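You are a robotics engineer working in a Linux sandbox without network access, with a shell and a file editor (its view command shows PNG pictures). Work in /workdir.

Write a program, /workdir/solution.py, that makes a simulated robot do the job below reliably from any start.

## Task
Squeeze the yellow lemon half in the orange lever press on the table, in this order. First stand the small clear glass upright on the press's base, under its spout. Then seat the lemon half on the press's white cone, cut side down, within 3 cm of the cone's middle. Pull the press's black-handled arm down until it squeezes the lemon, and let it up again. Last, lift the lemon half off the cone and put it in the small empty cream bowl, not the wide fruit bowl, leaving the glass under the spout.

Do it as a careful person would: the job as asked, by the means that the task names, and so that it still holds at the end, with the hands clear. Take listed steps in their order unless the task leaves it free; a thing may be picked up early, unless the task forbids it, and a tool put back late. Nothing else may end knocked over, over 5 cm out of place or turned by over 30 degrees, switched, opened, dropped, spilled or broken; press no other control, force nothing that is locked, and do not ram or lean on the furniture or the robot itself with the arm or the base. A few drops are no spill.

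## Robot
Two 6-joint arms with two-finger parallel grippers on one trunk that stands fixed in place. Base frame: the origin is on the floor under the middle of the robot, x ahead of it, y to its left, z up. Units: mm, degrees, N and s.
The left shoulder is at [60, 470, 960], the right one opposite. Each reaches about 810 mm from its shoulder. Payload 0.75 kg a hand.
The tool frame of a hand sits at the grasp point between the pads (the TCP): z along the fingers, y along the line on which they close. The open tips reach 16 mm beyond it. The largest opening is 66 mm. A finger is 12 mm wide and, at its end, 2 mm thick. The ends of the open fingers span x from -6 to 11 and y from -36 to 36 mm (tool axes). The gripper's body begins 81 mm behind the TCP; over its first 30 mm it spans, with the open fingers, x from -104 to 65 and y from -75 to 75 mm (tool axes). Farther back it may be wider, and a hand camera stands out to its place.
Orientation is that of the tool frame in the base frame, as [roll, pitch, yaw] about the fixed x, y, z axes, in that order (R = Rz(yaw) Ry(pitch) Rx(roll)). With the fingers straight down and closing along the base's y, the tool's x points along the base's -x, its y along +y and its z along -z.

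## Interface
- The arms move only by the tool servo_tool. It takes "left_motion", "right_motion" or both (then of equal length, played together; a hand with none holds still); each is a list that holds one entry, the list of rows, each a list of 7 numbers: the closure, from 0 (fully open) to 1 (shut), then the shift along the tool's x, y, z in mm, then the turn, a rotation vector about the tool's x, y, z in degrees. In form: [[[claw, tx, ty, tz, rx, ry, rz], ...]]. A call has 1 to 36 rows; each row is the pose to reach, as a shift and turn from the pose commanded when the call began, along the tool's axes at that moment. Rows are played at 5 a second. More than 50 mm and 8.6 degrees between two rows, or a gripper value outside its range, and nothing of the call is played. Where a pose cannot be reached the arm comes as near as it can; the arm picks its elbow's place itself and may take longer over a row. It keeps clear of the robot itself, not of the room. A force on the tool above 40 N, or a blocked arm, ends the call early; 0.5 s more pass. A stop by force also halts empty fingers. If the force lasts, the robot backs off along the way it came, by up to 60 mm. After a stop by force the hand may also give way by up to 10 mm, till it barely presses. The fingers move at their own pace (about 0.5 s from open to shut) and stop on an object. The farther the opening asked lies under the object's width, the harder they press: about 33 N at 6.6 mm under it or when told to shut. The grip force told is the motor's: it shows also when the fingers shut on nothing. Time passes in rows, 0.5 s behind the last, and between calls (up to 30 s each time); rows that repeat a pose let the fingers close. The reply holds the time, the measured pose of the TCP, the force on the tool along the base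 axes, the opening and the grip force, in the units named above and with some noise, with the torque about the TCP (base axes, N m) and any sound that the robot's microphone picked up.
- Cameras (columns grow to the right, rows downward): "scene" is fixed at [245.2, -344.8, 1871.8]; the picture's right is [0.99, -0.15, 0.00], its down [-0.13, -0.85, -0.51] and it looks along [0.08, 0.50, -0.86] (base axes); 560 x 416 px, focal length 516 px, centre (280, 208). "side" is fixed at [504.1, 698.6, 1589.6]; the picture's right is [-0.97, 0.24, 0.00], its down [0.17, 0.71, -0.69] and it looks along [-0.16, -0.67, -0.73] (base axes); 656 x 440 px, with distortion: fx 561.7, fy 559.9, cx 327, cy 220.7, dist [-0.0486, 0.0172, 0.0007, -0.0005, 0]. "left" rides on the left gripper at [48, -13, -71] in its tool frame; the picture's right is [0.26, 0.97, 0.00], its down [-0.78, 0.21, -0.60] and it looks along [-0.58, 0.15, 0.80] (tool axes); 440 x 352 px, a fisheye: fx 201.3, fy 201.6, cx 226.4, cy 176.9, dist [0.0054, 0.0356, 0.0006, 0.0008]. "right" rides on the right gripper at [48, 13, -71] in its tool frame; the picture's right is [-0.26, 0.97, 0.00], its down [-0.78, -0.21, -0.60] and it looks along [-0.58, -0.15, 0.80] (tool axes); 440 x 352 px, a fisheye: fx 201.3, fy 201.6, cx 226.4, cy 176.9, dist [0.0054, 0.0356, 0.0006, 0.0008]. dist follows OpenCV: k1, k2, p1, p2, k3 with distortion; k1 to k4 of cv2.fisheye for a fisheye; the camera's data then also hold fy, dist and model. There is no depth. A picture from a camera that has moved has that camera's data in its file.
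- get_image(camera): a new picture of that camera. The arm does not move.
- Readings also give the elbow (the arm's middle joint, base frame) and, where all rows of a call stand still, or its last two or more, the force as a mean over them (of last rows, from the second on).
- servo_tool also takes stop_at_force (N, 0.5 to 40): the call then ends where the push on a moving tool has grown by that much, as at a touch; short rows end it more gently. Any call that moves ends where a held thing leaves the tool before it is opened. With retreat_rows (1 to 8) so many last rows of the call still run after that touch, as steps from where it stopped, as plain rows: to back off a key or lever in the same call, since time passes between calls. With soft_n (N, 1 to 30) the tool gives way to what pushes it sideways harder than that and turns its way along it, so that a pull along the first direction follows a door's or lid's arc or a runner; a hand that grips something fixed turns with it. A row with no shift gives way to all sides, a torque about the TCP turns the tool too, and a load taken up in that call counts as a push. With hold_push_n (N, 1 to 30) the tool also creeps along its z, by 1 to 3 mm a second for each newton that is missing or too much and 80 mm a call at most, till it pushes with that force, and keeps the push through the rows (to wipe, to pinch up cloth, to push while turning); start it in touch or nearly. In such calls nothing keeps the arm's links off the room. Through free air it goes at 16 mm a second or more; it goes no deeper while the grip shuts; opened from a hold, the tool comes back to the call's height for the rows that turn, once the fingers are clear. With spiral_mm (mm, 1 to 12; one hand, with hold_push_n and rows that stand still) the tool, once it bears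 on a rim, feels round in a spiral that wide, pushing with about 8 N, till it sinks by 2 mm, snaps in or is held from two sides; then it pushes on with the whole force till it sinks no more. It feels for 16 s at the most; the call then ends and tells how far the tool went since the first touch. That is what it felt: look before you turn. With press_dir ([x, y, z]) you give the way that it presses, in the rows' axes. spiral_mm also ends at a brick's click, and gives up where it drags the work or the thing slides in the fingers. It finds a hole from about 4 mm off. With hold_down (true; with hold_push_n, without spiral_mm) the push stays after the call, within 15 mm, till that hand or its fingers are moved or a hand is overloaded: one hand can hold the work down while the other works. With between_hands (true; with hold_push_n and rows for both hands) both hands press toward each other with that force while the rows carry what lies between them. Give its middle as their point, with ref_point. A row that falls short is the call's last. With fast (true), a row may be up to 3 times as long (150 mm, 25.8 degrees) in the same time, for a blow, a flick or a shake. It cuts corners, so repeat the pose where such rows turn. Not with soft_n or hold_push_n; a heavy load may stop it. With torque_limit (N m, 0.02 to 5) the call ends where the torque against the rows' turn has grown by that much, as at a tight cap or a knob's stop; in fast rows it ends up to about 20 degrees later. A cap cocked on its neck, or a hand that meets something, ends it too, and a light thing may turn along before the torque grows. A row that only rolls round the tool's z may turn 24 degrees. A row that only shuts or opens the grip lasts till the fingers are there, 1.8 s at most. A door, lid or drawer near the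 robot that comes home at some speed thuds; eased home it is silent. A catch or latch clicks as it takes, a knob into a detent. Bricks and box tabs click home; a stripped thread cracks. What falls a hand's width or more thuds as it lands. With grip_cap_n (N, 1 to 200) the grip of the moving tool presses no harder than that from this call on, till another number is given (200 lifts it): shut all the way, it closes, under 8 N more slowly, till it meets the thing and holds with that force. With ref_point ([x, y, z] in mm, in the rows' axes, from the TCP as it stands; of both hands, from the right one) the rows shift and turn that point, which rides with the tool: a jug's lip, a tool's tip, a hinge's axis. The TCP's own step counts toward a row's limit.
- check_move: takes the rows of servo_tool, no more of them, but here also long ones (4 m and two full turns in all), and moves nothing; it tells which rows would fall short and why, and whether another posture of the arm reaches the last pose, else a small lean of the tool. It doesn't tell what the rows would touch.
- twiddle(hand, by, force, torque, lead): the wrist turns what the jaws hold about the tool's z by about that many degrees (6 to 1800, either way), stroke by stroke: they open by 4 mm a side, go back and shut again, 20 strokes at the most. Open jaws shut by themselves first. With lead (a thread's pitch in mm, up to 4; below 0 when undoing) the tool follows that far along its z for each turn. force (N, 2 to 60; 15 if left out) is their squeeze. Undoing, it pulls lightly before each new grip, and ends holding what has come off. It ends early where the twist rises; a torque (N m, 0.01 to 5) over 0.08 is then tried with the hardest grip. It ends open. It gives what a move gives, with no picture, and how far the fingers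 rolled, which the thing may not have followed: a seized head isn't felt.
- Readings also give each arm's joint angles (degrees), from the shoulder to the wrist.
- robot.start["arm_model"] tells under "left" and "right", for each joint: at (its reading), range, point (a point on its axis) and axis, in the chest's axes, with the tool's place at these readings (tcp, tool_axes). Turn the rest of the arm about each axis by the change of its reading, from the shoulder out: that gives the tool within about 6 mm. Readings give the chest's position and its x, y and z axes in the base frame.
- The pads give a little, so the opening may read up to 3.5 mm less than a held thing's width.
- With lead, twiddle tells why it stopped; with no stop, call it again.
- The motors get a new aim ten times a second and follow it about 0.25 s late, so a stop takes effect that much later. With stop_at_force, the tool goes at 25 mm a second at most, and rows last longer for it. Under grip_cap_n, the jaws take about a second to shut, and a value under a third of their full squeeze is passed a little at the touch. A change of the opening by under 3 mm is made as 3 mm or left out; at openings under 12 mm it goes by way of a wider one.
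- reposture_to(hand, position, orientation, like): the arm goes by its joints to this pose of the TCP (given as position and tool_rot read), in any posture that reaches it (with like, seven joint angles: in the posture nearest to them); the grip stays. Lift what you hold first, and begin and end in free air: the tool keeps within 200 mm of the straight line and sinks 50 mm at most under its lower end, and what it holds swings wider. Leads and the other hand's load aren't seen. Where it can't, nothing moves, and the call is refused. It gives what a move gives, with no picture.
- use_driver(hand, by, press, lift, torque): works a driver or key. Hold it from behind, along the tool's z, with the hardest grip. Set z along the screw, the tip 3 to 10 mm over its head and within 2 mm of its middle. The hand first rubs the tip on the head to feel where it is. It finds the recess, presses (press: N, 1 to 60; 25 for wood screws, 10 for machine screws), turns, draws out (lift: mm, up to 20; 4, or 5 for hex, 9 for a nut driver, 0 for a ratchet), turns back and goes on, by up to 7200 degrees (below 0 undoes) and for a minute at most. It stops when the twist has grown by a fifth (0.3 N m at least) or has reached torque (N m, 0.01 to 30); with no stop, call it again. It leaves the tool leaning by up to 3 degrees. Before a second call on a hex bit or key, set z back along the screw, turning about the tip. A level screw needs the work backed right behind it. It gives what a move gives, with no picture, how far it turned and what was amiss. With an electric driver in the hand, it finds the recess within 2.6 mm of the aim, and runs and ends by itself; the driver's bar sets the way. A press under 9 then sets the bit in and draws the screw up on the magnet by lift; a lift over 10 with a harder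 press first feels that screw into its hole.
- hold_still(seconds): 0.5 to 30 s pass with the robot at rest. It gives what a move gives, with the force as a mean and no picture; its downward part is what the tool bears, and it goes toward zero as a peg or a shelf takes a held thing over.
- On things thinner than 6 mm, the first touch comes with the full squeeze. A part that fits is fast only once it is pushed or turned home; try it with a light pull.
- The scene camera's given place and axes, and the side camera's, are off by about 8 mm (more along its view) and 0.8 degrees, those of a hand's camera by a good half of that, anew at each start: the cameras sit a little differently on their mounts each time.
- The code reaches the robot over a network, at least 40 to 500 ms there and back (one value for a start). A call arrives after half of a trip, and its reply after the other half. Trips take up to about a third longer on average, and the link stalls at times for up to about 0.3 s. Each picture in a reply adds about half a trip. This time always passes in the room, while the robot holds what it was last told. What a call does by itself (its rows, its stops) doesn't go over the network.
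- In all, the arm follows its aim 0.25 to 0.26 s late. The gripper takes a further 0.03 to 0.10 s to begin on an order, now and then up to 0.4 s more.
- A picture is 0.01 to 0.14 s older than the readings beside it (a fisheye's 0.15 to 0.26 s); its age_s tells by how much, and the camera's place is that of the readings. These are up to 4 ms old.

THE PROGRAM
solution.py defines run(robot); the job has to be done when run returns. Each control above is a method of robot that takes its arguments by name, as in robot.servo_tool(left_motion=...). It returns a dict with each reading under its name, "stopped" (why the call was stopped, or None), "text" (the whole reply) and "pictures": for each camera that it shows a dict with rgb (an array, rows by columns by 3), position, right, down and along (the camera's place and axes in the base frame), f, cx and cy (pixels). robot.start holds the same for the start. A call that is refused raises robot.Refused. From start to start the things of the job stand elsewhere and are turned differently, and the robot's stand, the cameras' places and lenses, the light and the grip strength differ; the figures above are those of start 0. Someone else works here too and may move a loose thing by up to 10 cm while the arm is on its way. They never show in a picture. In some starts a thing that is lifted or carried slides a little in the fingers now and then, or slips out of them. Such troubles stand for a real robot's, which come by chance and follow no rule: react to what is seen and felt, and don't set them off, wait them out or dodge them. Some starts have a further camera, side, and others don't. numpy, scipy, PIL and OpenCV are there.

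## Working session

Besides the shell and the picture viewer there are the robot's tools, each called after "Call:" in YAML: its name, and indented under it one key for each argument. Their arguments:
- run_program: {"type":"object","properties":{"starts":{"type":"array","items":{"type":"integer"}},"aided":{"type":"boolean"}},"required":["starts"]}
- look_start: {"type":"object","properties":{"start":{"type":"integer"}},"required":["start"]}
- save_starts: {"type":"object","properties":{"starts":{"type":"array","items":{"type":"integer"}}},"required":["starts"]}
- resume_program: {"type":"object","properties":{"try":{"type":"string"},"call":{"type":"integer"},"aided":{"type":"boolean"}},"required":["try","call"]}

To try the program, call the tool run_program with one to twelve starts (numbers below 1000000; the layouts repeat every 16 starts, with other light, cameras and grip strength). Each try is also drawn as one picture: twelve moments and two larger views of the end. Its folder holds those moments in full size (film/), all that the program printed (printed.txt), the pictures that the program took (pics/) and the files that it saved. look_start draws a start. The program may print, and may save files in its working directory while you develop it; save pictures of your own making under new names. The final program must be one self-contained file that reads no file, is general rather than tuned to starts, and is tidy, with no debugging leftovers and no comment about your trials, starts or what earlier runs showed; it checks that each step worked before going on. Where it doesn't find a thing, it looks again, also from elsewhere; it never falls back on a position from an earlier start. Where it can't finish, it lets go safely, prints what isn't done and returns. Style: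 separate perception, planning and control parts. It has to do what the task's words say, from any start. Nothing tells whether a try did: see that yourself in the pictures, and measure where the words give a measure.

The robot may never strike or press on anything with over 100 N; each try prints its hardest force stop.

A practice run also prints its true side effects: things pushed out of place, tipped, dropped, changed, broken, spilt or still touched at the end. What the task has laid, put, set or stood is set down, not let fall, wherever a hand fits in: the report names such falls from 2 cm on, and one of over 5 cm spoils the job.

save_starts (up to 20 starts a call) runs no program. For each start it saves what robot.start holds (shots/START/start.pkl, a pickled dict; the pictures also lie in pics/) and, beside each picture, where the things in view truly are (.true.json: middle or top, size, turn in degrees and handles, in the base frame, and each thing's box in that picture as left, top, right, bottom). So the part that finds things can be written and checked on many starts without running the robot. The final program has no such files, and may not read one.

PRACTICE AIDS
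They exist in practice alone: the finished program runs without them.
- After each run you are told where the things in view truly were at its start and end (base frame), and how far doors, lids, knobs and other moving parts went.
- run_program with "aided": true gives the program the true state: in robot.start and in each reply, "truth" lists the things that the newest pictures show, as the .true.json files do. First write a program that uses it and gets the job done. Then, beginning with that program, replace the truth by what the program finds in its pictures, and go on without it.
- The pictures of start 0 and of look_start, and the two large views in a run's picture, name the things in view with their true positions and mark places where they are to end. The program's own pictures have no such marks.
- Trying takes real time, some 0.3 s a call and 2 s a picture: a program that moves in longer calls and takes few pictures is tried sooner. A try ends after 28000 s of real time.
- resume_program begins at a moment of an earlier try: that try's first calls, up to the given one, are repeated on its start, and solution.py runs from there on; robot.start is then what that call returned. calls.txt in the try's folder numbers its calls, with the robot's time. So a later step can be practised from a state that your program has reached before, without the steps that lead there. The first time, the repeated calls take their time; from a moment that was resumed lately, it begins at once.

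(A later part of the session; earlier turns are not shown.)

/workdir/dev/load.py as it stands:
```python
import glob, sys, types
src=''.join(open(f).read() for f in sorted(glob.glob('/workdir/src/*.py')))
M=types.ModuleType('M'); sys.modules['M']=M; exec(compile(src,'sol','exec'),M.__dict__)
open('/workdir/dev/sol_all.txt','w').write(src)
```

```bash
cd /workdir; tail -n +261 src/h_job.py; cat dev/dbg.py
```

```text
            view, lemon = self.check_lemon(arm)
            cone = view.cone_top()
            if lemon is None or cone is None:
                arm.ease_to(self._level_over(arm, self.layout.cone.position + 8 * UP))
                touching = False
                continue
            miss = np.linalg.norm((lemon.outward(LEMON_MIDDLE) - cone)[:2])
            gap = (lemon.position - cone) @ lemon.axes[:, 2]
            slack = 1 + attempt / 20 + 0.5 * touching
            if miss > 0.6 * slack or lemon.lean > 1.2 * slack or gap > 7:
                arm.ease_to(self._level_over(arm, cone + 3 * UP))
                touching = False
            elif touching and gap < 1.2:
                return
            else:
                arm.nod(-max(gap, 0) - 0.8)
                touching = True
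        raise Trouble("the lemon could not be centred on the cone")

    def lay_lemon(self, arm, spot=None):
        """Lays the held lemon on a spot of the table or, without one, in the bowl."""
        layout = self.layout
        for _ in range(4):
            goal = spot or layout.bowl
            plan = plan_lemon_lay(arm.reach, layout, goal, Grasp.holding(arm.lemon))
            if plan.merit < 0:
                raise Trouble("the lemon cannot be laid down as it is held")
            arm.travel(plan.way[0], layout)
            held, _ = arm.lemon, self.check_lemon(arm)
            if spot is None and self.lookout.see(arm, "bowl").distance(goal) > 24 or held.distance(arm.lemon) > 4:
                continue
            arm.move(lemon_lay_way(plan.grasp, spot or layout.bowl, plan.azimuth)[1], step=14)
            if spot is not None or self.lookout.confirm(arm, "bowl"):
                break
        else:
            raise Lost("bowl")
        way = lemon_lay_way(plan.grasp, spot or layout.bowl, plan.azimuth)
        arm.move(way[2], step=7, touching=True)
        arm.relax()
        layout.lemon = spot or layout.bowl.shifted(BOWL_FLOOR * UP)
        arm.open_to(FULL_OPENING)
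        arm.move(way[1], way[0], step=12)

    def pull_lever(self, arm):
        """Squeezes the seated lemon, and tells whether the lever came to bear on it."""
        layout = self.layout
        plan = plan_lever(arm.reach, layout)
        if plan.merit < 0:
            raise Trouble("the lever is out of reach")
        arm.travel(plan.way[0], layout)
        if not layout.seated(self.lookout.see(arm, "lemon")):
            return False
        try:
            arm.move(plan.way[1], step=12)
            arm.look(layout)
            arm.grip(15)
            if not 10 < arm.opening < 30:
                raise Trouble("the hand missed the handle")
            return self._stroke(arm, layout.lever(LEVER_REST).inverse().then(arm.pose))
        finally:
            arm.open_to(FULL_OPENING)
            arm.move(arm.pose.drawn_back(65), step=14)

    def _stroke(self, arm, grip):
        """Pulls until the lever stays behind its aim.  The pull is kept short: under it the lemon creeps off the cone."""
        def lean():
            x, _, z = self.layout.lever(0).inward(arm.pose.then(grip.inverse()).outward(HANDLE_AT * UP))
            return np.degrees(np.arctan2(-x, z))

        def swing(start, end, step):
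            leans = np.linspace(start, end, int(abs(end - start) / step) + 2)[1:]
            arm.follow([arm.reach.joints(self.layout.lever(value).then(grip)) for value in leans], touching=True)
        aim = LEVER_ON_LEMON - 7
        try:
            swing(LEVER_REST, aim, 4.0)
            free_lag = np.clip(aim - lean(), -1, 2)
            while aim - lean() < free_lag + 2.6 and aim < LEVER_ON_LEMON + 14:
                swing(aim, aim + 2, 1.5)
                aim += 2
            return abs(lean() - LEVER_ON_LEMON) < 8
        finally:
            reached = max(lean(), LEVER_REST + 7)
            swing(reached, reached - 7, 1.2)
            swing(reached - 7, LEVER_REST - 0.5, 4.0)


# ======================================================================================
# Control: the job
# ======================================================================================

class Job:
    """Each step tries once and tells whether it is done; persist repeats it."""

    TRIES = 7
    GOOD_ENOUGH = 0.4
    SEAT_TILTS, ANY_TILTS = (52, 48, 56, 44), (40, 52, 28, 16, 4, 64, 76, -8)

    def __init__(self, robot):
        self.robot = robot
        self.left, self.right = self.arms = Arm(robot, "left"), Arm(robot, "right")
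        self.lookout = Lookout(robot, self.arms)
        self.layout = self.handling = None

    def look_around(self):
        if self.layout is None:
            self.lookout.find_press()
            self.layout, self.handling = self.lookout.layout, Handling(self.lookout)
        view = self.lookout.overlook(self.left)
        for name in HandView.SHAPES:
            place = getattr(self.layout, name)
            if place is None:
                raise Lost(name)
            setattr(self.layout, name, view.locate(name, place, 10.0) or place)
        return True

    def _use(self, arm):
        for other in self.arms:
            if other is not arm:
                self.lookout.park(other)
        return arm

    def stand_glass(self):
        layout = self.layout
        arm, goal = self._route_for_glass()
        self.handling.carry_glass(self._use(arm), goal)
        return layout.glass.distance(layout.stand) < 17

    def _route_for_glass(self):
        """Which arm takes the glass, and whether straight to the spout or first to where the left one gets at it."""
        layout, routes = self.layout, []
        stopovers = (spot for spot in spots_by_liking(layout)[:12:2]
                     if plan_glass_pick(self.left.reach, replace(layout, glass=spot), layout.stand).merit > 0.5)
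        for goal in itertools.chain([layout.stand], itertools.islice(stopovers, 2)):
            for arm in self.arms:
                routes.append((plan_glass_pick(arm.reach, layout, goal).merit, -len(routes), arm, goal))
                if routes[-1][0] > self.GOOD_ENOUGH:
                    return arm, goal
        return max(routes)[2:]

    def seat_lemon(self):
        layout, arm = self.layout, self.left

        def planner():
            return plan_lemon_pick(arm.reach, layout, self.SEAT_TILTS,
                                   lambda grasp: plan_lemon_seat(arm.reach, layout, grasp).merit)
        if arm.lemon is None and planner().merit > 0.15:
            self.handling.take_lemon(self._use(arm), planner)
        if arm.lemon is None or not 35 < Grasp.holding(arm.lemon).tilt < 65:
            self._shift_lemon()
            return False
        self.handling.seat_lemon(arm)
        return layout.seated(self.lookout.see(arm, "lemon"))

    def _shift_lemon(self):
        """Lays the lemon on a free spot from where the left hand can take it well."""
        layout = self.layout
        for spot in spots_by_liking(layout)[:24:2]:
            if plan_lemon_pick(self.left.reach, replace(layout, lemon=spot), self.SEAT_TILTS, lambda _: 1).merit < 0.6:
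                continue
            for arm in self.arms:
                if arm.lemon is None and not self.left.lemon and self._planner_for_laying(arm, spot)().merit > 0.1:
                    self.handling.take_lemon(self._use(arm), self._planner_for_laying(arm, spot))
                if arm.lemon is not None:
                    self.handling.lay_lemon(arm, spot)
                    self.lookout.see(arm, "lemon")
                    return
        raise Trouble("no hand can get at the lemon")

    def _planner_for_laying(self, arm, spot=None):
        layout = self.layout
        return lambda: plan_lemon_pick(arm.reach, layout, self.ANY_TILTS, lambda grasp: plan_lemon_lay(
            arm.reach, layout, spot or layout.bowl, grasp).merit)

    def squeeze_lemon(self):
        if not self.layout.seated(self.layout.lemon):
            self.persist(self.seat_lemon)
        squeezed = self.handling.pull_lever(self._use(self.left))
        self.layout.lemon = self.left.look(self.layout).lemon_on_press() or self.layout.lemon
        return squeezed

    def bowl_lemon(self):
        layout, arm = self.layout, self.left
        if arm.lemon is None:
            if self._planner_for_laying(arm)().merit < 0:
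                self._shift_lemon()
            self.handling.take_lemon(self._use(arm), self._planner_for_laying(arm))
        self.handling.lay_lemon(arm)
        lemons = Survey(arm.look(layout).camera).lemons(BOWL_FLOOR)
        if not any(lemon.distance(layout.bowl) < 40 for lemon in lemons):
            self.lookout.find_again("lemon")
        return layout.lemon.distance(layout.bowl) < 40

    def persist(self, step):
        """Repeats a step until it is done, and searches for whatever gets lost meanwhile."""
        lost, reason = None, "it did not come off"
        for _ in range(self.TRIES):
            try:
                if lost is not None:
                    self.lookout.find_again(lost)
                    lost = None
                if step():
                    return
            except (Trouble, self.robot.Refused) as trouble:
                reason = str(trouble)
                print(f"{step.__name__}: {reason}")
                lost = self._recover() or getattr(trouble, "name", lost)
        raise Trouble(reason)

    def _recover(self):
        """Frees the hands after a trouble; tells if the lemon has slipped out of one."""
        lost = None
        for arm in self.arms:
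            if arm.lemon is not None and arm.opening < 40:
                arm.open_to(FULL_OPENING)
                lost = "lemon"
        return lost

    def finish(self):
        """Lays down whatever is still held, and takes both hands clear."""
        for arm in self.arms:
            if arm.lemon is not None:
                self.handling.lay_lemon(arm, next(iter(spots_by_liking(self.layout)), None))
            self.lookout.park(arm)


def run(robot):
    job = Job(robot)
    steps = [("find the things", job.look_around),
             ("stand the glass under the spout", job.stand_glass),
             ("seat the lemon half on the cone", job.seat_lemon),
             ("squeeze the lemon half", job.squeeze_lemon),
             ("put the lemon half in the small bowl", job.bowl_lemon)]
    try:
        while steps:
            job.persist(steps[0][1])
            steps.pop(0)
    except (Trouble, robot.Refused) as trouble:
        print(f"Not done: {'; '.join(name for name, _ in steps)} ({trouble}).")
    try:
        if job.layout is not None:
            job.finish()
    except (Trouble, robot.Refused) as trouble:
        print(f"Not done: taking the hands clear ({trouble}).")


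# ---------------------------------------------------------------- development only
import pickle, time as _time, traceback as _tb, builtins as _bi
np.set_printoptions(precision=1, suppress=True, linewidth=220)
LOG = []; TXT = []; SPY = []
def D(*a): TXT.append(' '.join(map(str, a)))
def print(*a, **k): D('PRINT', *a); _bi.print(*a, **k)
def _flush():
    pickle.dump(LOG, open('log.pkl', 'wb')); open('dbg.txt', 'w').write('\n'.join(TXT) + '\n')
def _rec(self, f):
    cam, o = self.scene(f.values)
    if LOG: LOG[-1].setdefault('fits', []).append((cam.project(o.points).astype(np.float32), f.shown, f.matched, f.values))
    return f
_solve = EdgeFitter.solve; _refine = EdgeFitter.refine
EdgeFitter.solve = lambda self, *a, **k: _rec(self, _solve(self, *a, **k))
def _refine2(self, v, exact=False):
    f = _refine(self, v, exact)
    if exact and LOG:
        if np.any(v) and LOG[-1].get('fits'): LOG[-1]['coarse'] = LOG[-1]['fits'].pop()
        _rec(self, f)
    return f
EdgeFitter.refine = _refine2
def _cnt():
    f = LOG[-1]['fits'][-1]; return f'{f[2].sum()}/{f[1].sum()}'
class Spy:
    def __init__(s, r): s.r = r; s.start = r.start; s.Refused = r.Refused; s.truth = {}; s.n = 0; s.last = r.start; s._t(r.start); SPY.append(s)
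    def _t(s, rep):
        tr = rep.get('truth'); s.fresh = set()
        for t in (tr['things'] if isinstance(tr, dict) else tr) if tr else []: s.truth[t['name']] = t; s.fresh.add(t['name'])
    def servo_tool(s, **k):
        rep = s.r.servo_tool(**k); s.n += 1; s.last = rep
        h = 'left' if 'left_motion' in k else 'right'
        LOG.append(dict(n=s.n, kind='move', args=k, read={a: b for a, b in rep.items() if a not in ('pictures', 'truth')}))
        extra = ' '.join(l for l in rep['text'].split('\n') if not l.startswith(('left_', 'right_', 'chest', 'clock', 'left joints', 'right joints')))
        who = [f.name for f in _tb.extract_stack() if f.name not in ('_send', 'follow', 'servo_tool')][-2:]
        D(f"  #{s.n} t={rep['clock']} {h[0]} {'.'.join(who)} r{len(k[h+'_motion'][0])} p={rep[h+'_position']} F={rep[h+'_wrist_force']} w={rep[h+'_grip_width']} gf={rep[h+'_grip_force']}", ('STOP ' + str(rep['stopped'])) if rep['stopped'] else '', ('EXTRA ' + extra[:200]) if extra.strip() else '')
        return rep
    def get_image(s, **k):
        rep = s.r.get_image(**k); s.n += 1; s._t(rep)
        LOG.append(dict(n=s.n, kind='pic', cam=k['camera'], pic=rep['pictures'][k['camera']], truth=dict(s.truth), fresh=set(s.fresh), read={a: b for a, b in s.last.items() if a not in ('pictures', 'truth', 'text')}))
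        if k['camera'] not in ('left', 'right'): D(f"  #{s.n} picture {k['camera']}")
        return rep
    def __getattr__(s, a): return getattr(s.r, a)
def _true_press():
    T = SPY[0].truth
    if 'citrus press arm' not in T or 'juice spout stand' not in T: return None
    pv = np.array(T['citrus press arm']['pivot'][:2]); st = np.array(T['juice spout stand']['top'][:2]); u = unit(pv - st)
    return Pose(np.r_[(pv - 82 * u + st + 117 * u) / 2, 745.], turn(azimuth_of(u) * UP))
_N = dict(glass=('juice glass', 45), lemon=('lemon half', 18), bowl=('dessert bowl', 25.7))
def _vs(view, name, p):
    P = _true_press(); n, h = _N[name]; t = SPY[0].truth.get(n)
    if P is None or t is None: return ''
    s = f"| true{'' if n in SPY[0].fresh else '(old)'} {t['centre']} tilt {t['tilt']}"
    if p is not None: s += f" err {P.then(view.press.inverse()).outward(p.outward(h * UP)) - t['centre']}"
    return s
_hv = HandView.__init__
def _hv2(self, eye, picture, opening, press, lemon):
    LOG[-1]['state'] = dict(bias=eye.bias.copy(), shifts=list(eye.mount_shifts), fixed=eye.fixed_at and (eye.fixed_at.position, eye.fixed_at.axes), opening=opening, press=(press.position, press.axes), given=(eye.given_mount.position, eye.given_mount.axes), lemon=lemon and (lemon.position, lemon.axes))
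    _hv(self, eye, picture, opening, press, lemon); T = SPY[0].truth
    D(f"  #{LOG[-1]['n']} view press={self.sees_press} {_cnt()} bias={eye.bias} mount={eye.mount.position-eye.given_mount.position} tool={self.tool.position}", *([f"G{T['juice glass']['centre']}/{T['juice glass']['tilt']}"] if opening < 15 and 'juice glass' in T else []))
HandView.__init__ = _hv2
_loc = HandView.locate
def _loc2(self, name, place, *a, **k):
    r = _loc(self, name, place, *a, **k)
    D(f"     locate {name} {_cnt()} shift={LOG[-1]['fits'][-1][3]} -> {r and r.position}", _vs(self, name, r)); return r
HandView.locate = _loc2
_lp = HandView.lemon_pose
def _lp2(self, guesses, *a, **k):
    n = len(LOG[-1].get('fits', [])); r = _lp(self, guesses, *a, **k); fw = forward_of(self.tool); lf = np.cross(UP, fw)
    if len(guesses) > 1: LOG[-1]['fits'][n:] = LOG[-1]['fits'][-1:]
    o = ''
    if r is not None:
        d = r.outward(LEMON_MIDDLE) - self.press.outward(CONE_TOP * UP + LEMON_MIDDLE)
        o = f"held {self.tool.inward(r.position)} lean f/l {np.degrees(np.arcsin([r.axes[:,2] @ fw, r.axes[:,2] @ lf]))} vs cone f/l/u {np.array([d @ fw, d @ lf, d[2]])}"
        LOG[-1]['lemon'] = (r.position, r.axes, fw)
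    D(f"     lemon_pose x{len(guesses)} {_cnt()}", o or 'None', _vs(self, 'lemon', r)); return r
HandView.lemon_pose = _lp2
_ct = HandView.cone_top
def _ct2(self):
    r = _ct(self); fw = forward_of(self.tool); d = LOG[-1]['fits'][-1][3]; LOG[-1]['cone'] = r
    D(f"     cone_top {_cnt()} f/l/u {np.array([d @ fw, d @ np.cross(UP, fw), d[2]])}", 'None' if r is None else ''); return r
HandView.cone_top = _ct2
def _wrap_plan(n):
    f = globals()[n]
    def g(*a, **k):
        r = f(*a, **k)
        if sum(x.name == 'g' for x in _tb.extract_stack()) == 1: D(f"PLAN {n} {r.merit:.2f}", *([f"tilt {r.grasp.tilt:.0f} y {r.grasp.tool.position[1]:.0f} az {r.azimuth:.0f}"] if r.grasp else []))
        return r
    globals()[n] = g
for _n in ('plan_glass_pick', 'plan_glass_carry', 'plan_lemon_pick', 'plan_lemon_seat', 'plan_lemon_lay', 'plan_lever'): _wrap_plan(_n)
def _wrap_step(c, n):
    f = getattr(c, n)
    def h(self, *a, **k):
        D('STEP', n, *[x for x in a if isinstance(x, str)]); LOG and LOG[-1].setdefault('steps', []).append(n)
        r = f(self, *a, **k); L = self.layout
        D('END', n, r, *([f'{x} {getattr(L, x) and getattr(L, x).position}' for x in ('press', 'glass', 'lemon', 'bowl')] if L else [])); return r
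    h.__name__ = n; setattr(c, n, h)
for _n in ('look_around', 'stand_glass', 'seat_lemon', 'squeeze_lemon', 'bowl_lemon', '_shift_lemon'): _wrap_step(Job, _n)
_wrap_step(Lookout, 'find_again'); _wrap_step(Handling, '_stroke')
_run = run
def run(robot):
    try: _run(Spy(robot))
    except Exception: D(_tb.format_exc()); raise
    finally: _flush(); _bi.print('cpu', round(_time.process_time()), 'calls', len(LOG))
```

```bash
cd /workdir; grep -n "STEP bowl_lemon" runs/013_start3/dbg.txt | head; awk '/STEP bowl_lemon/{f=1} f' runs/013_start3/dbg.txt | cut -c1-230 | head -90
```

```text
116:STEP bowl_lemon
155:STEP bowl_lemon
180:STEP bowl_lemon
212:STEP bowl_lemon
245:STEP bowl_lemon
278:STEP bowl_lemon
STEP bowl_lemon
PLAN plan_lemon_pick 0.80 tilt 40 y 0 az 0
PLAN plan_lemon_pick 0.80 tilt 40 y 0 az 0
  #73 t=172.1 l _come_near.travel r28 p=[479.2, 147.4, 1006.7] F=[3.5, -2.3, 6.1] w=65.9 gf=0.1  
  #74 t=174.1 l _come_near.travel r6 p=[477.5, 129.1, 999.1] F=[2.7, -3.2, 6.1] w=65.9 gf=0.1  
  #75 view press=True 42/52 bias=[-0.1 16.7 -4.7  0.5  1.2  3.7] mount=[-6.1  1.6  7.9] tool=[477.  145.6 993.9]
     lemon_pose x1 50/50 held [-11.7 -22.2  90.5] lean f/l [0.3 0.6] vs cone f/l/u [-2.1  0.8  0.7] | true [556.0, 125.0, 951.0] tilt 0 err [-1.2  0.1  0.7]
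  #76 t=177.4 l _come_near.move r6 p=[533.9, 114.6, 978.2] F=[-10.8, 9.7, -0.6] w=65.9 gf=0.0  
  #77 view press=True 29/32 bias=[-0.9 15.4 -6.2  0.5  1.3  3.8] mount=[-6.1  1.6  7.9] tool=[532.5 130.  971.6]
     lemon_pose x1 55/55 held [12.2  1.2 39.2] lean f/l [-0.1  0.2] vs cone f/l/u [-1.9  0.4  0.5] | true [556.0, 125.0, 951.0] tilt 0 err [-0.9 -0.1  0.5]
  #78 t=181.5 l _straddle_lemon.ease_to r10 p=[546.1, 117.0, 968.7] F=[-3.3, 3.9, 2.5] w=65.9 gf=0.0  
  #79 view press=True 24/25 bias=[-0.9 15.9 -6.   0.5  1.3  3.9] mount=[-6.1  1.6  7.9] tool=[545.2 132.9 962.4]
     lemon_pose x1 53/53 held [16.3 -2.3 24.3] lean f/l [-0.   0.3] vs cone f/l/u [-1.7  0.4  0.3] | true [556.0, 125.0, 951.0] tilt 0 err [-0.7 -0.1  0.3]
  #80 t=185.5 l _straddle_lemon.ease_to r10 p=[546.5, 115.6, 969.6] F=[-9.4, 9.4, -0.9] w=65.9 gf=0.0  
  #81 view press=True 22/22 bias=[-0.8 15.6 -6.1  0.5  1.3  3.9] mount=[-6.1  1.6  7.9] tool=[545.5 131.  963.2]
     lemon_pose x1 53/53 held [17.1 -0.3 24.5] lean f/l [0.1 0.1] vs cone f/l/u [-1.8  0.3  0.4] | true [556.0, 125.0, 951.0] tilt 0 err [-0.8 -0.2  0.4]
  #82 t=188.5 l _straddle_lemon.nod r6 p=[546.9, 115.4, 959.4] F=[-6.5, 6.5, 1.5] w=65.9 gf=0.1  
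  #83 t=191.1 l take_lemon.grip r6 p=[547.5, 115.5, 959.5] F=[4.3, -4.7, 5.2] w=55.6 gf=18.7  
  #84 t=193.1 l take_lemon.move r6 p=[547.2, 115.5, 984.6] F=[0.1, 1.5, -9.7] w=55.6 gf=18.2  
  #85 view press=True 21/21 bias=[-1.4 15.4 -6.9  0.5  1.4  3.9] mount=[-6.1  1.6  7.9] tool=[545.4 130.6 977.5]
     lemon_pose x1 46/48 held [10.4  0.3 17.7] lean f/l [-0.2  1.1] vs cone f/l/u [-1.4  1.  24.3] | true [557.0, 125.0, 975.0] tilt 0 err [-1.4  0.6  0.3]
PLAN plan_lemon_lay 0.83 tilt 10 y -1 az -11
  #86 t=198.4 l lay_lemon.travel r16 p=[323.8, 310.7, 922.1] F=[11.8, -8.8, -1.2] w=51.8 gf=16.6  
  #87 view press=False 1/2 bias=[-1.4 15.4 -6.9  0.5  1.4  3.9] mount=[-6.1  1.6  7.9] tool=[322.5 326.1 915.2]
     lemon_pose x1 45/47 held [12.   0.5 21.4] lean f/l [27.2 -1.5] vs cone f/l/u [-265.6  143.8  -42.5] | true [325.0, 317.0, 911.0] tilt 29 err [ 7.5  6.6 -3. ]
  #88 view press=False 1/2 bias=[-1.4 15.4 -6.9  0.5  1.4  3.9] mount=[-6.1  1.6  7.9] tool=[322.4 326.2 915.1]
     locate bowl 0/14 shift=[0. 0. 0.] -> None | true [376.0, 316.0, 771.0] tilt 0
PRINT bowl_lemon: the bowl is not where it was
STEP find_again bowl
  #89 t=203.6 l park.travel r13 p=[300.3, 468.0, 1159.7] F=[1.0, -1.4, -9.7] w=49.0 gf=18.1  
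  #90 picture scene
  #91 picture side
  #92 t=211.5 l overlook.travel r14 p=[363.0, 247.7, 1041.3] F=[1.5, -0.5, 6.0] w=46.8 gf=18.8  
  #93 view press=True 36/39 bias=[-8.3 12.7 -6.  -0.   2.6  2.3] mount=[-6.1  1.6  7.9] tool=[ 354.9  260.5 1034.8]
  #94 t=217.1 l _surveys.travel r19 p=[167.5, 406.2, 1042.4] F=[3.5, -5.7, 6.9] w=46.8 gf=19.0  
  #95 view press=True 41/51 bias=[-7.5 12.2 -5.9 -0.5  3.3  2. ] mount=[-6.1  1.6  7.9] tool=[ 159.7  418.8 1035.4]
  #96 t=222.7 l _surveys.travel r17 p=[140.0, 312.9, 1037.0] F=[1.0, 8.1, -10.1] w=46.8 gf=18.8  
  #97 view press=False 0/0 bias=[-7.5 12.2 -5.9 -0.5  3.3  2. ] mount=[-6.1  1.6  7.9] tool=[ 132.2  324.7 1031. ]
END find_again None press [549.9 130.4 745. ] glass [423.9 136.1 760.5] lemon [548.1 130.7 933.4] bowl [777.3 631.  745. ]
STEP bowl_lemon
PLAN plan_lemon_lay 0.28 tilt 45 y -0 az 13
  #98 t=231.4 l lay_lemon.travel r33 p=[733.9, 617.6, 936.7] F=[-22.9, -5.1, 0.5] w=43.0 gf=19.0  
  #99 view press=False 0/0 bias=[-7.5 12.2 -5.9 -0.5  3.3  2. ] mount=[-6.1  1.6  7.9] tool=[726.2 629.8 930.3]
     lemon_pose x1 44/46 held [19.2  1.3 32.9] lean f/l [-9.3 -0.9] vs cone f/l/u [294.5 446.2 -39.7] | true [745.0, 619.0, 908.0] tilt 9 err [1.7 4.8 3.2]
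  #100 view press=False 0/0 bias=[-7.5 12.2 -5.9 -0.5  3.3  2. ] mount=[-6.1  1.6  7.9] tool=[726.4 629.9 930.4]
     locate bowl 0/16 shift=[0. 0. 0.] -> None | true [376.0, 316.0, 771.0] tilt 0
PRINT bowl_lemon: the bowl is not where it was
STEP find_again bowl
  #101 t=238.2 l park.travel r22 p=[301.6, 472.6, 1157.8] F=[11.2, 0.2, 7.4] w=43.0 gf=18.6  
  #102 picture scene
  #103 picture side
  #104 t=246.2 l overlook.travel r14 p=[369.6, 247.6, 1040.2] F=[1.4, -0.5, 6.7] w=43.0 gf=18.9  
  #105 view press=True 56/68 bias=[ -7.8  13.7 -11.   -0.5   2.5   2.5] mount=[-6.1  1.6  7.9] tool=[ 361.9  261.4 1028.7]
  #106 t=251.1 l _surveys.travel r17 p=[457.6, 458.6, 1043.7] F=[-2.7, 0.1, -2.5] w=0.0 gf=4.4 STOP stopped in row 12 (left hand): the held thing left the tool; the commanded pose is now the measured one EXTRA heard: thud stopped 
PRINT bowl_lemon: the left arm was stopped: stopped in row 12 (left hand): the held thing left the tool; the commanded pose is now the measured one
  #107 t=253.0 l _recover.open_to r3 p=[457.7, 457.7, 1044.0] F=[-2.4, -0.4, -1.3] w=65.9 gf=0.1  
STEP find_again lemon
  #108 t=256.4 l overlook.travel r13 p=[370.8, 246.5, 1043.2] F=[-9.9, 7.6, -7.7] w=65.9 gf=0.0  
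  #109 view press=True 101/122 bias=[-8.4 13.2 -8.9 -0.2  2.6  2.4] mount=[-6.1  1.6  7.9] tool=[ 362.7  259.2 1034.3]
     lemon_pose x1 1/55 None | true [429.0, 457.0, 763.0] tilt 168
     lemon_pose x24 3/56 None | true [429.0, 457.0, 763.0] tilt 168
  #110 t=263.3 l park.travel r14 p=[301.4, 469.5, 1154.5] F=[3.2, -1.1, -5.3] w=65.9 gf=0.2  
  #111 picture scene
END find_again None press [549.9 130.4 745. ] glass [423.9 136.1 760.5] lemon [419.9 475.  745. ] bowl [777.3 631.  745. ]
STEP bowl_lemon
PLAN plan_lemon_pick 0.19 tilt 76 y 0 az -100
PLAN plan_lemon_pick 0.19 tilt 76 y 0 az -100
  #112 t=277.6 l _come_near.travel r19 p=[431.8, 505.4, 925.4] F=[-15.3, -6.1, 2.1] w=65.9 gf=0.0  
  #113 t=279.6 l _come_near.travel r6 p=[442.7, 528.1, 854.9] F=[-12.7, -7.3, 6.7] w=65.9 gf=0.0  
  #114 view press=True 46/62 bias=[-9.7  8.5 -1.3 -3.8  1.5  0.3] mount=[-6.   1.7  7.7] tool=[433.4 536.7 852.7]
     locate lemon 13/24 shift=[ 1.8 -5.6  0.5] -> None | true [429.0, 457.0, 763.0] tilt 168
     locate lemon 14/25 shift=[ 6.7 33.6 -1.8] -> None | true [429.0, 457.0, 763.0] tilt 168
PRINT bowl_lemon: the lemon is not where it was
STEP find_again lemon
  #115 t=286.7 l overlook.travel r24 p=[370.8, 253.8, 1033.1] F=[13.0, -7.8, 4.3] w=65.9 gf=0.1  
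  #116 view press=True 99/114 bias=[-9.1 11.  -5.5  0.3  2.6  2.9] mount=[-6.   1.7  7.7] tool=[ 361.9  264.8 1027.3]
     lemon_pose x1 2/56 None | true [429.0, 457.0, 763.0] tilt 168
     lemon_pose x24 3/56 None | true [429.0, 457.0, 763.0] tilt 168
  #117 t=294.0 l park.travel r14 p=[298.7, 469.4, 1157.0] F=[2.3, -1.6, -9.0] w=65.9 gf=0.0  
  #118 picture scene
  #119 picture side
  #120 t=301.2 l overlook.travel r13 p=[369.4, 249.3, 1040.6] F=[1.8, -0.9, 7.7] w=65.9 gf=0.1  
  #121 view press=True 108/122 bias=[-8.9  9.5 -5.8  0.4  2.7  2.8] mount=[-6.   1.7  7.6] tool=[ 360.8  258.7 1034.3]
  #122 t=306.8 l _surveys.travel r18 p=[199.0, 461.7, 1039.8] F=[7.6, -1.9, 7.6] w=65.9 gf=0.1  
  #123 view press=False 8/9 bias=[-8.9  9.5 -5.8  0.4  2.7  2.8] mount=[-6.   1.7  7.7] tool=[ 189.9  471.  1033.8]
  #124 t=312.1 l _surveys.travel r17 p=[219.8, 366.5, 1039.8] F=[-2.6, 6.1, -9.4] w=65.9 gf=0.0  
  #125 view press=False 5/6 bias=[-8.9  9.5 -5.8  0.4  2.7  2.8] mount=[-6.   1.7  7.6] tool=[ 210.7  375.5 1034.2]
  #126 t=317.6 l park.travel r18 p=[300.4, 472.7, 1159.0] F=[-9.2, -1.6, -12.0] w=65.9 gf=0.0  
  #127 t=322.1 r overlook.travel r18 p=[311.8, -161.0, 1034.6] F=[1.4, 0.5, 6.6] w=66.1 gf=0.0  
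  #128 view press=True 75/78 bias=[-0.1  6.4 -4.2 -3.1 -1.3  3.6] mount=[ 4.9  1.7 -3.6] tool=[ 312.1 -154.6 1030.3]
```

```bash
cd /workdir; cat dev/vw.py dev/rl.py dev/res.py; ls dev
```

```text
import pickle, sys, numpy as np, cv2
sys.path.insert(0,'/workdir/dev')
from geo import tile
run=sys.argv[1]; L=pickle.load(open(f'/workdir/runs/{run}/log.pkl','rb')); want=[int(x) for x in sys.argv[4:]]; k=float(sys.argv[3]); ims=[]
for e in L:
    if e['kind']!='pic' or (want and e['n'] not in want): continue
    im=cv2.resize(np.asarray(e['pic']['rgb']),None,fx=k,fy=k,interpolation=cv2.INTER_CUBIC)
    for uv,sh,ma,_ in e.get('fits',[]):
        for p,s,m in zip((uv+0.5)*k-0.5,sh,ma):
            if s: cv2.circle(im,tuple(np.round(p*16).astype(int)),int(13*k),(0,255,0) if m else (255,0,255),-1,cv2.LINE_AA,4)
    if e['cam'] in('left','right'): im=np.ascontiguousarray(im[::-1,::-1])
    cv2.putText(im,str(e['n']),(5,22),0,0.7,(255,255,0),2); ims.append(im)
tile(ims,int(sys.argv[2]),'/workdir/v/m.png')
import pickle, numpy as np, io, cv2
from load import M
from geo import tile, press_truth
np.set_printoptions(precision=1,suppress=True,linewidth=200)
def log(run): return {e['n']:e for e in pickle.load(open(f'/workdir/runs/{run}/log.pkl','rb'))}
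def view(e):
    S=e['state']; eye=M.HandEye.__new__(M.HandEye); eye.given_mount=M.Pose(*S['given']); eye.mount_shifts=list(S['shifts']); eye.bias=S['bias'].copy(); eye.fixed_at=S['fixed'] and M.Pose(*S['fixed'])
    return M.HandView(eye,e['pic'],S['opening'],M.Pose(*S['press']),S.get('lemon') and M.Pose(*S['lemon']))
import pickle
def restore(robot, chain, s, side='left'):
    st = pickle.load(open(f'/workdir/shots/{s}/start.pkl', 'rb')); now = robot.start
    L = [e for run, call in chain for e in pickle.load(open(f'/workdir/runs/{run}/log.pkl', 'rb')) if e['n'] <= call]
    robot.start = st; arm = Arm(robot, side)
    for e in L:
        if e['kind'] == 'move':
            if side + '_motion' not in e['args']: continue
            row = e['args'][side + '_motion'][0][-1]; arm.aim = arm.aim.then(Pose(np.array(row[1:4]), turn(row[4:]))); arm.closure = row[0]
            q = arm.joints; arm._take(e['read']); arm.sense = np.where(abs(arm.joints - q) > 0.1, np.sign(arm.joints - q), arm.sense)
        elif 'state' in e and e['cam'] == side: S = e['state']
    arm.eye.bias = S['bias'].copy(); arm.eye.mount_shifts = S['shifts']; arm.eye.fixed_at = Pose(*S['fixed'])
    return arm, Layout(Pose(*S['press']))
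004_start1.fr
004_start13.fr
004_start24.fr
base.py
dbg.py
e1.py
e2.py
e3.py
fing0.py
fit0.pkl
fit0.py
geo.py
load.py
mont.py
ov.py
res.py
rl.py
sol_all.txt
t1.py
t10.py
t11.py
t12.py
t13.py
t14.py
t15.py
t16.py
t17.py
t18.py
t19.py
t2.py
t20.py
t21.py
t3.py
t4.py
t5.py
t6.py
t7.py
t8.py
t9.py
vw.py
x1.py
x2.py
x3.py
x4.py
x5.py
x6.py
x7.py
xc.py
```

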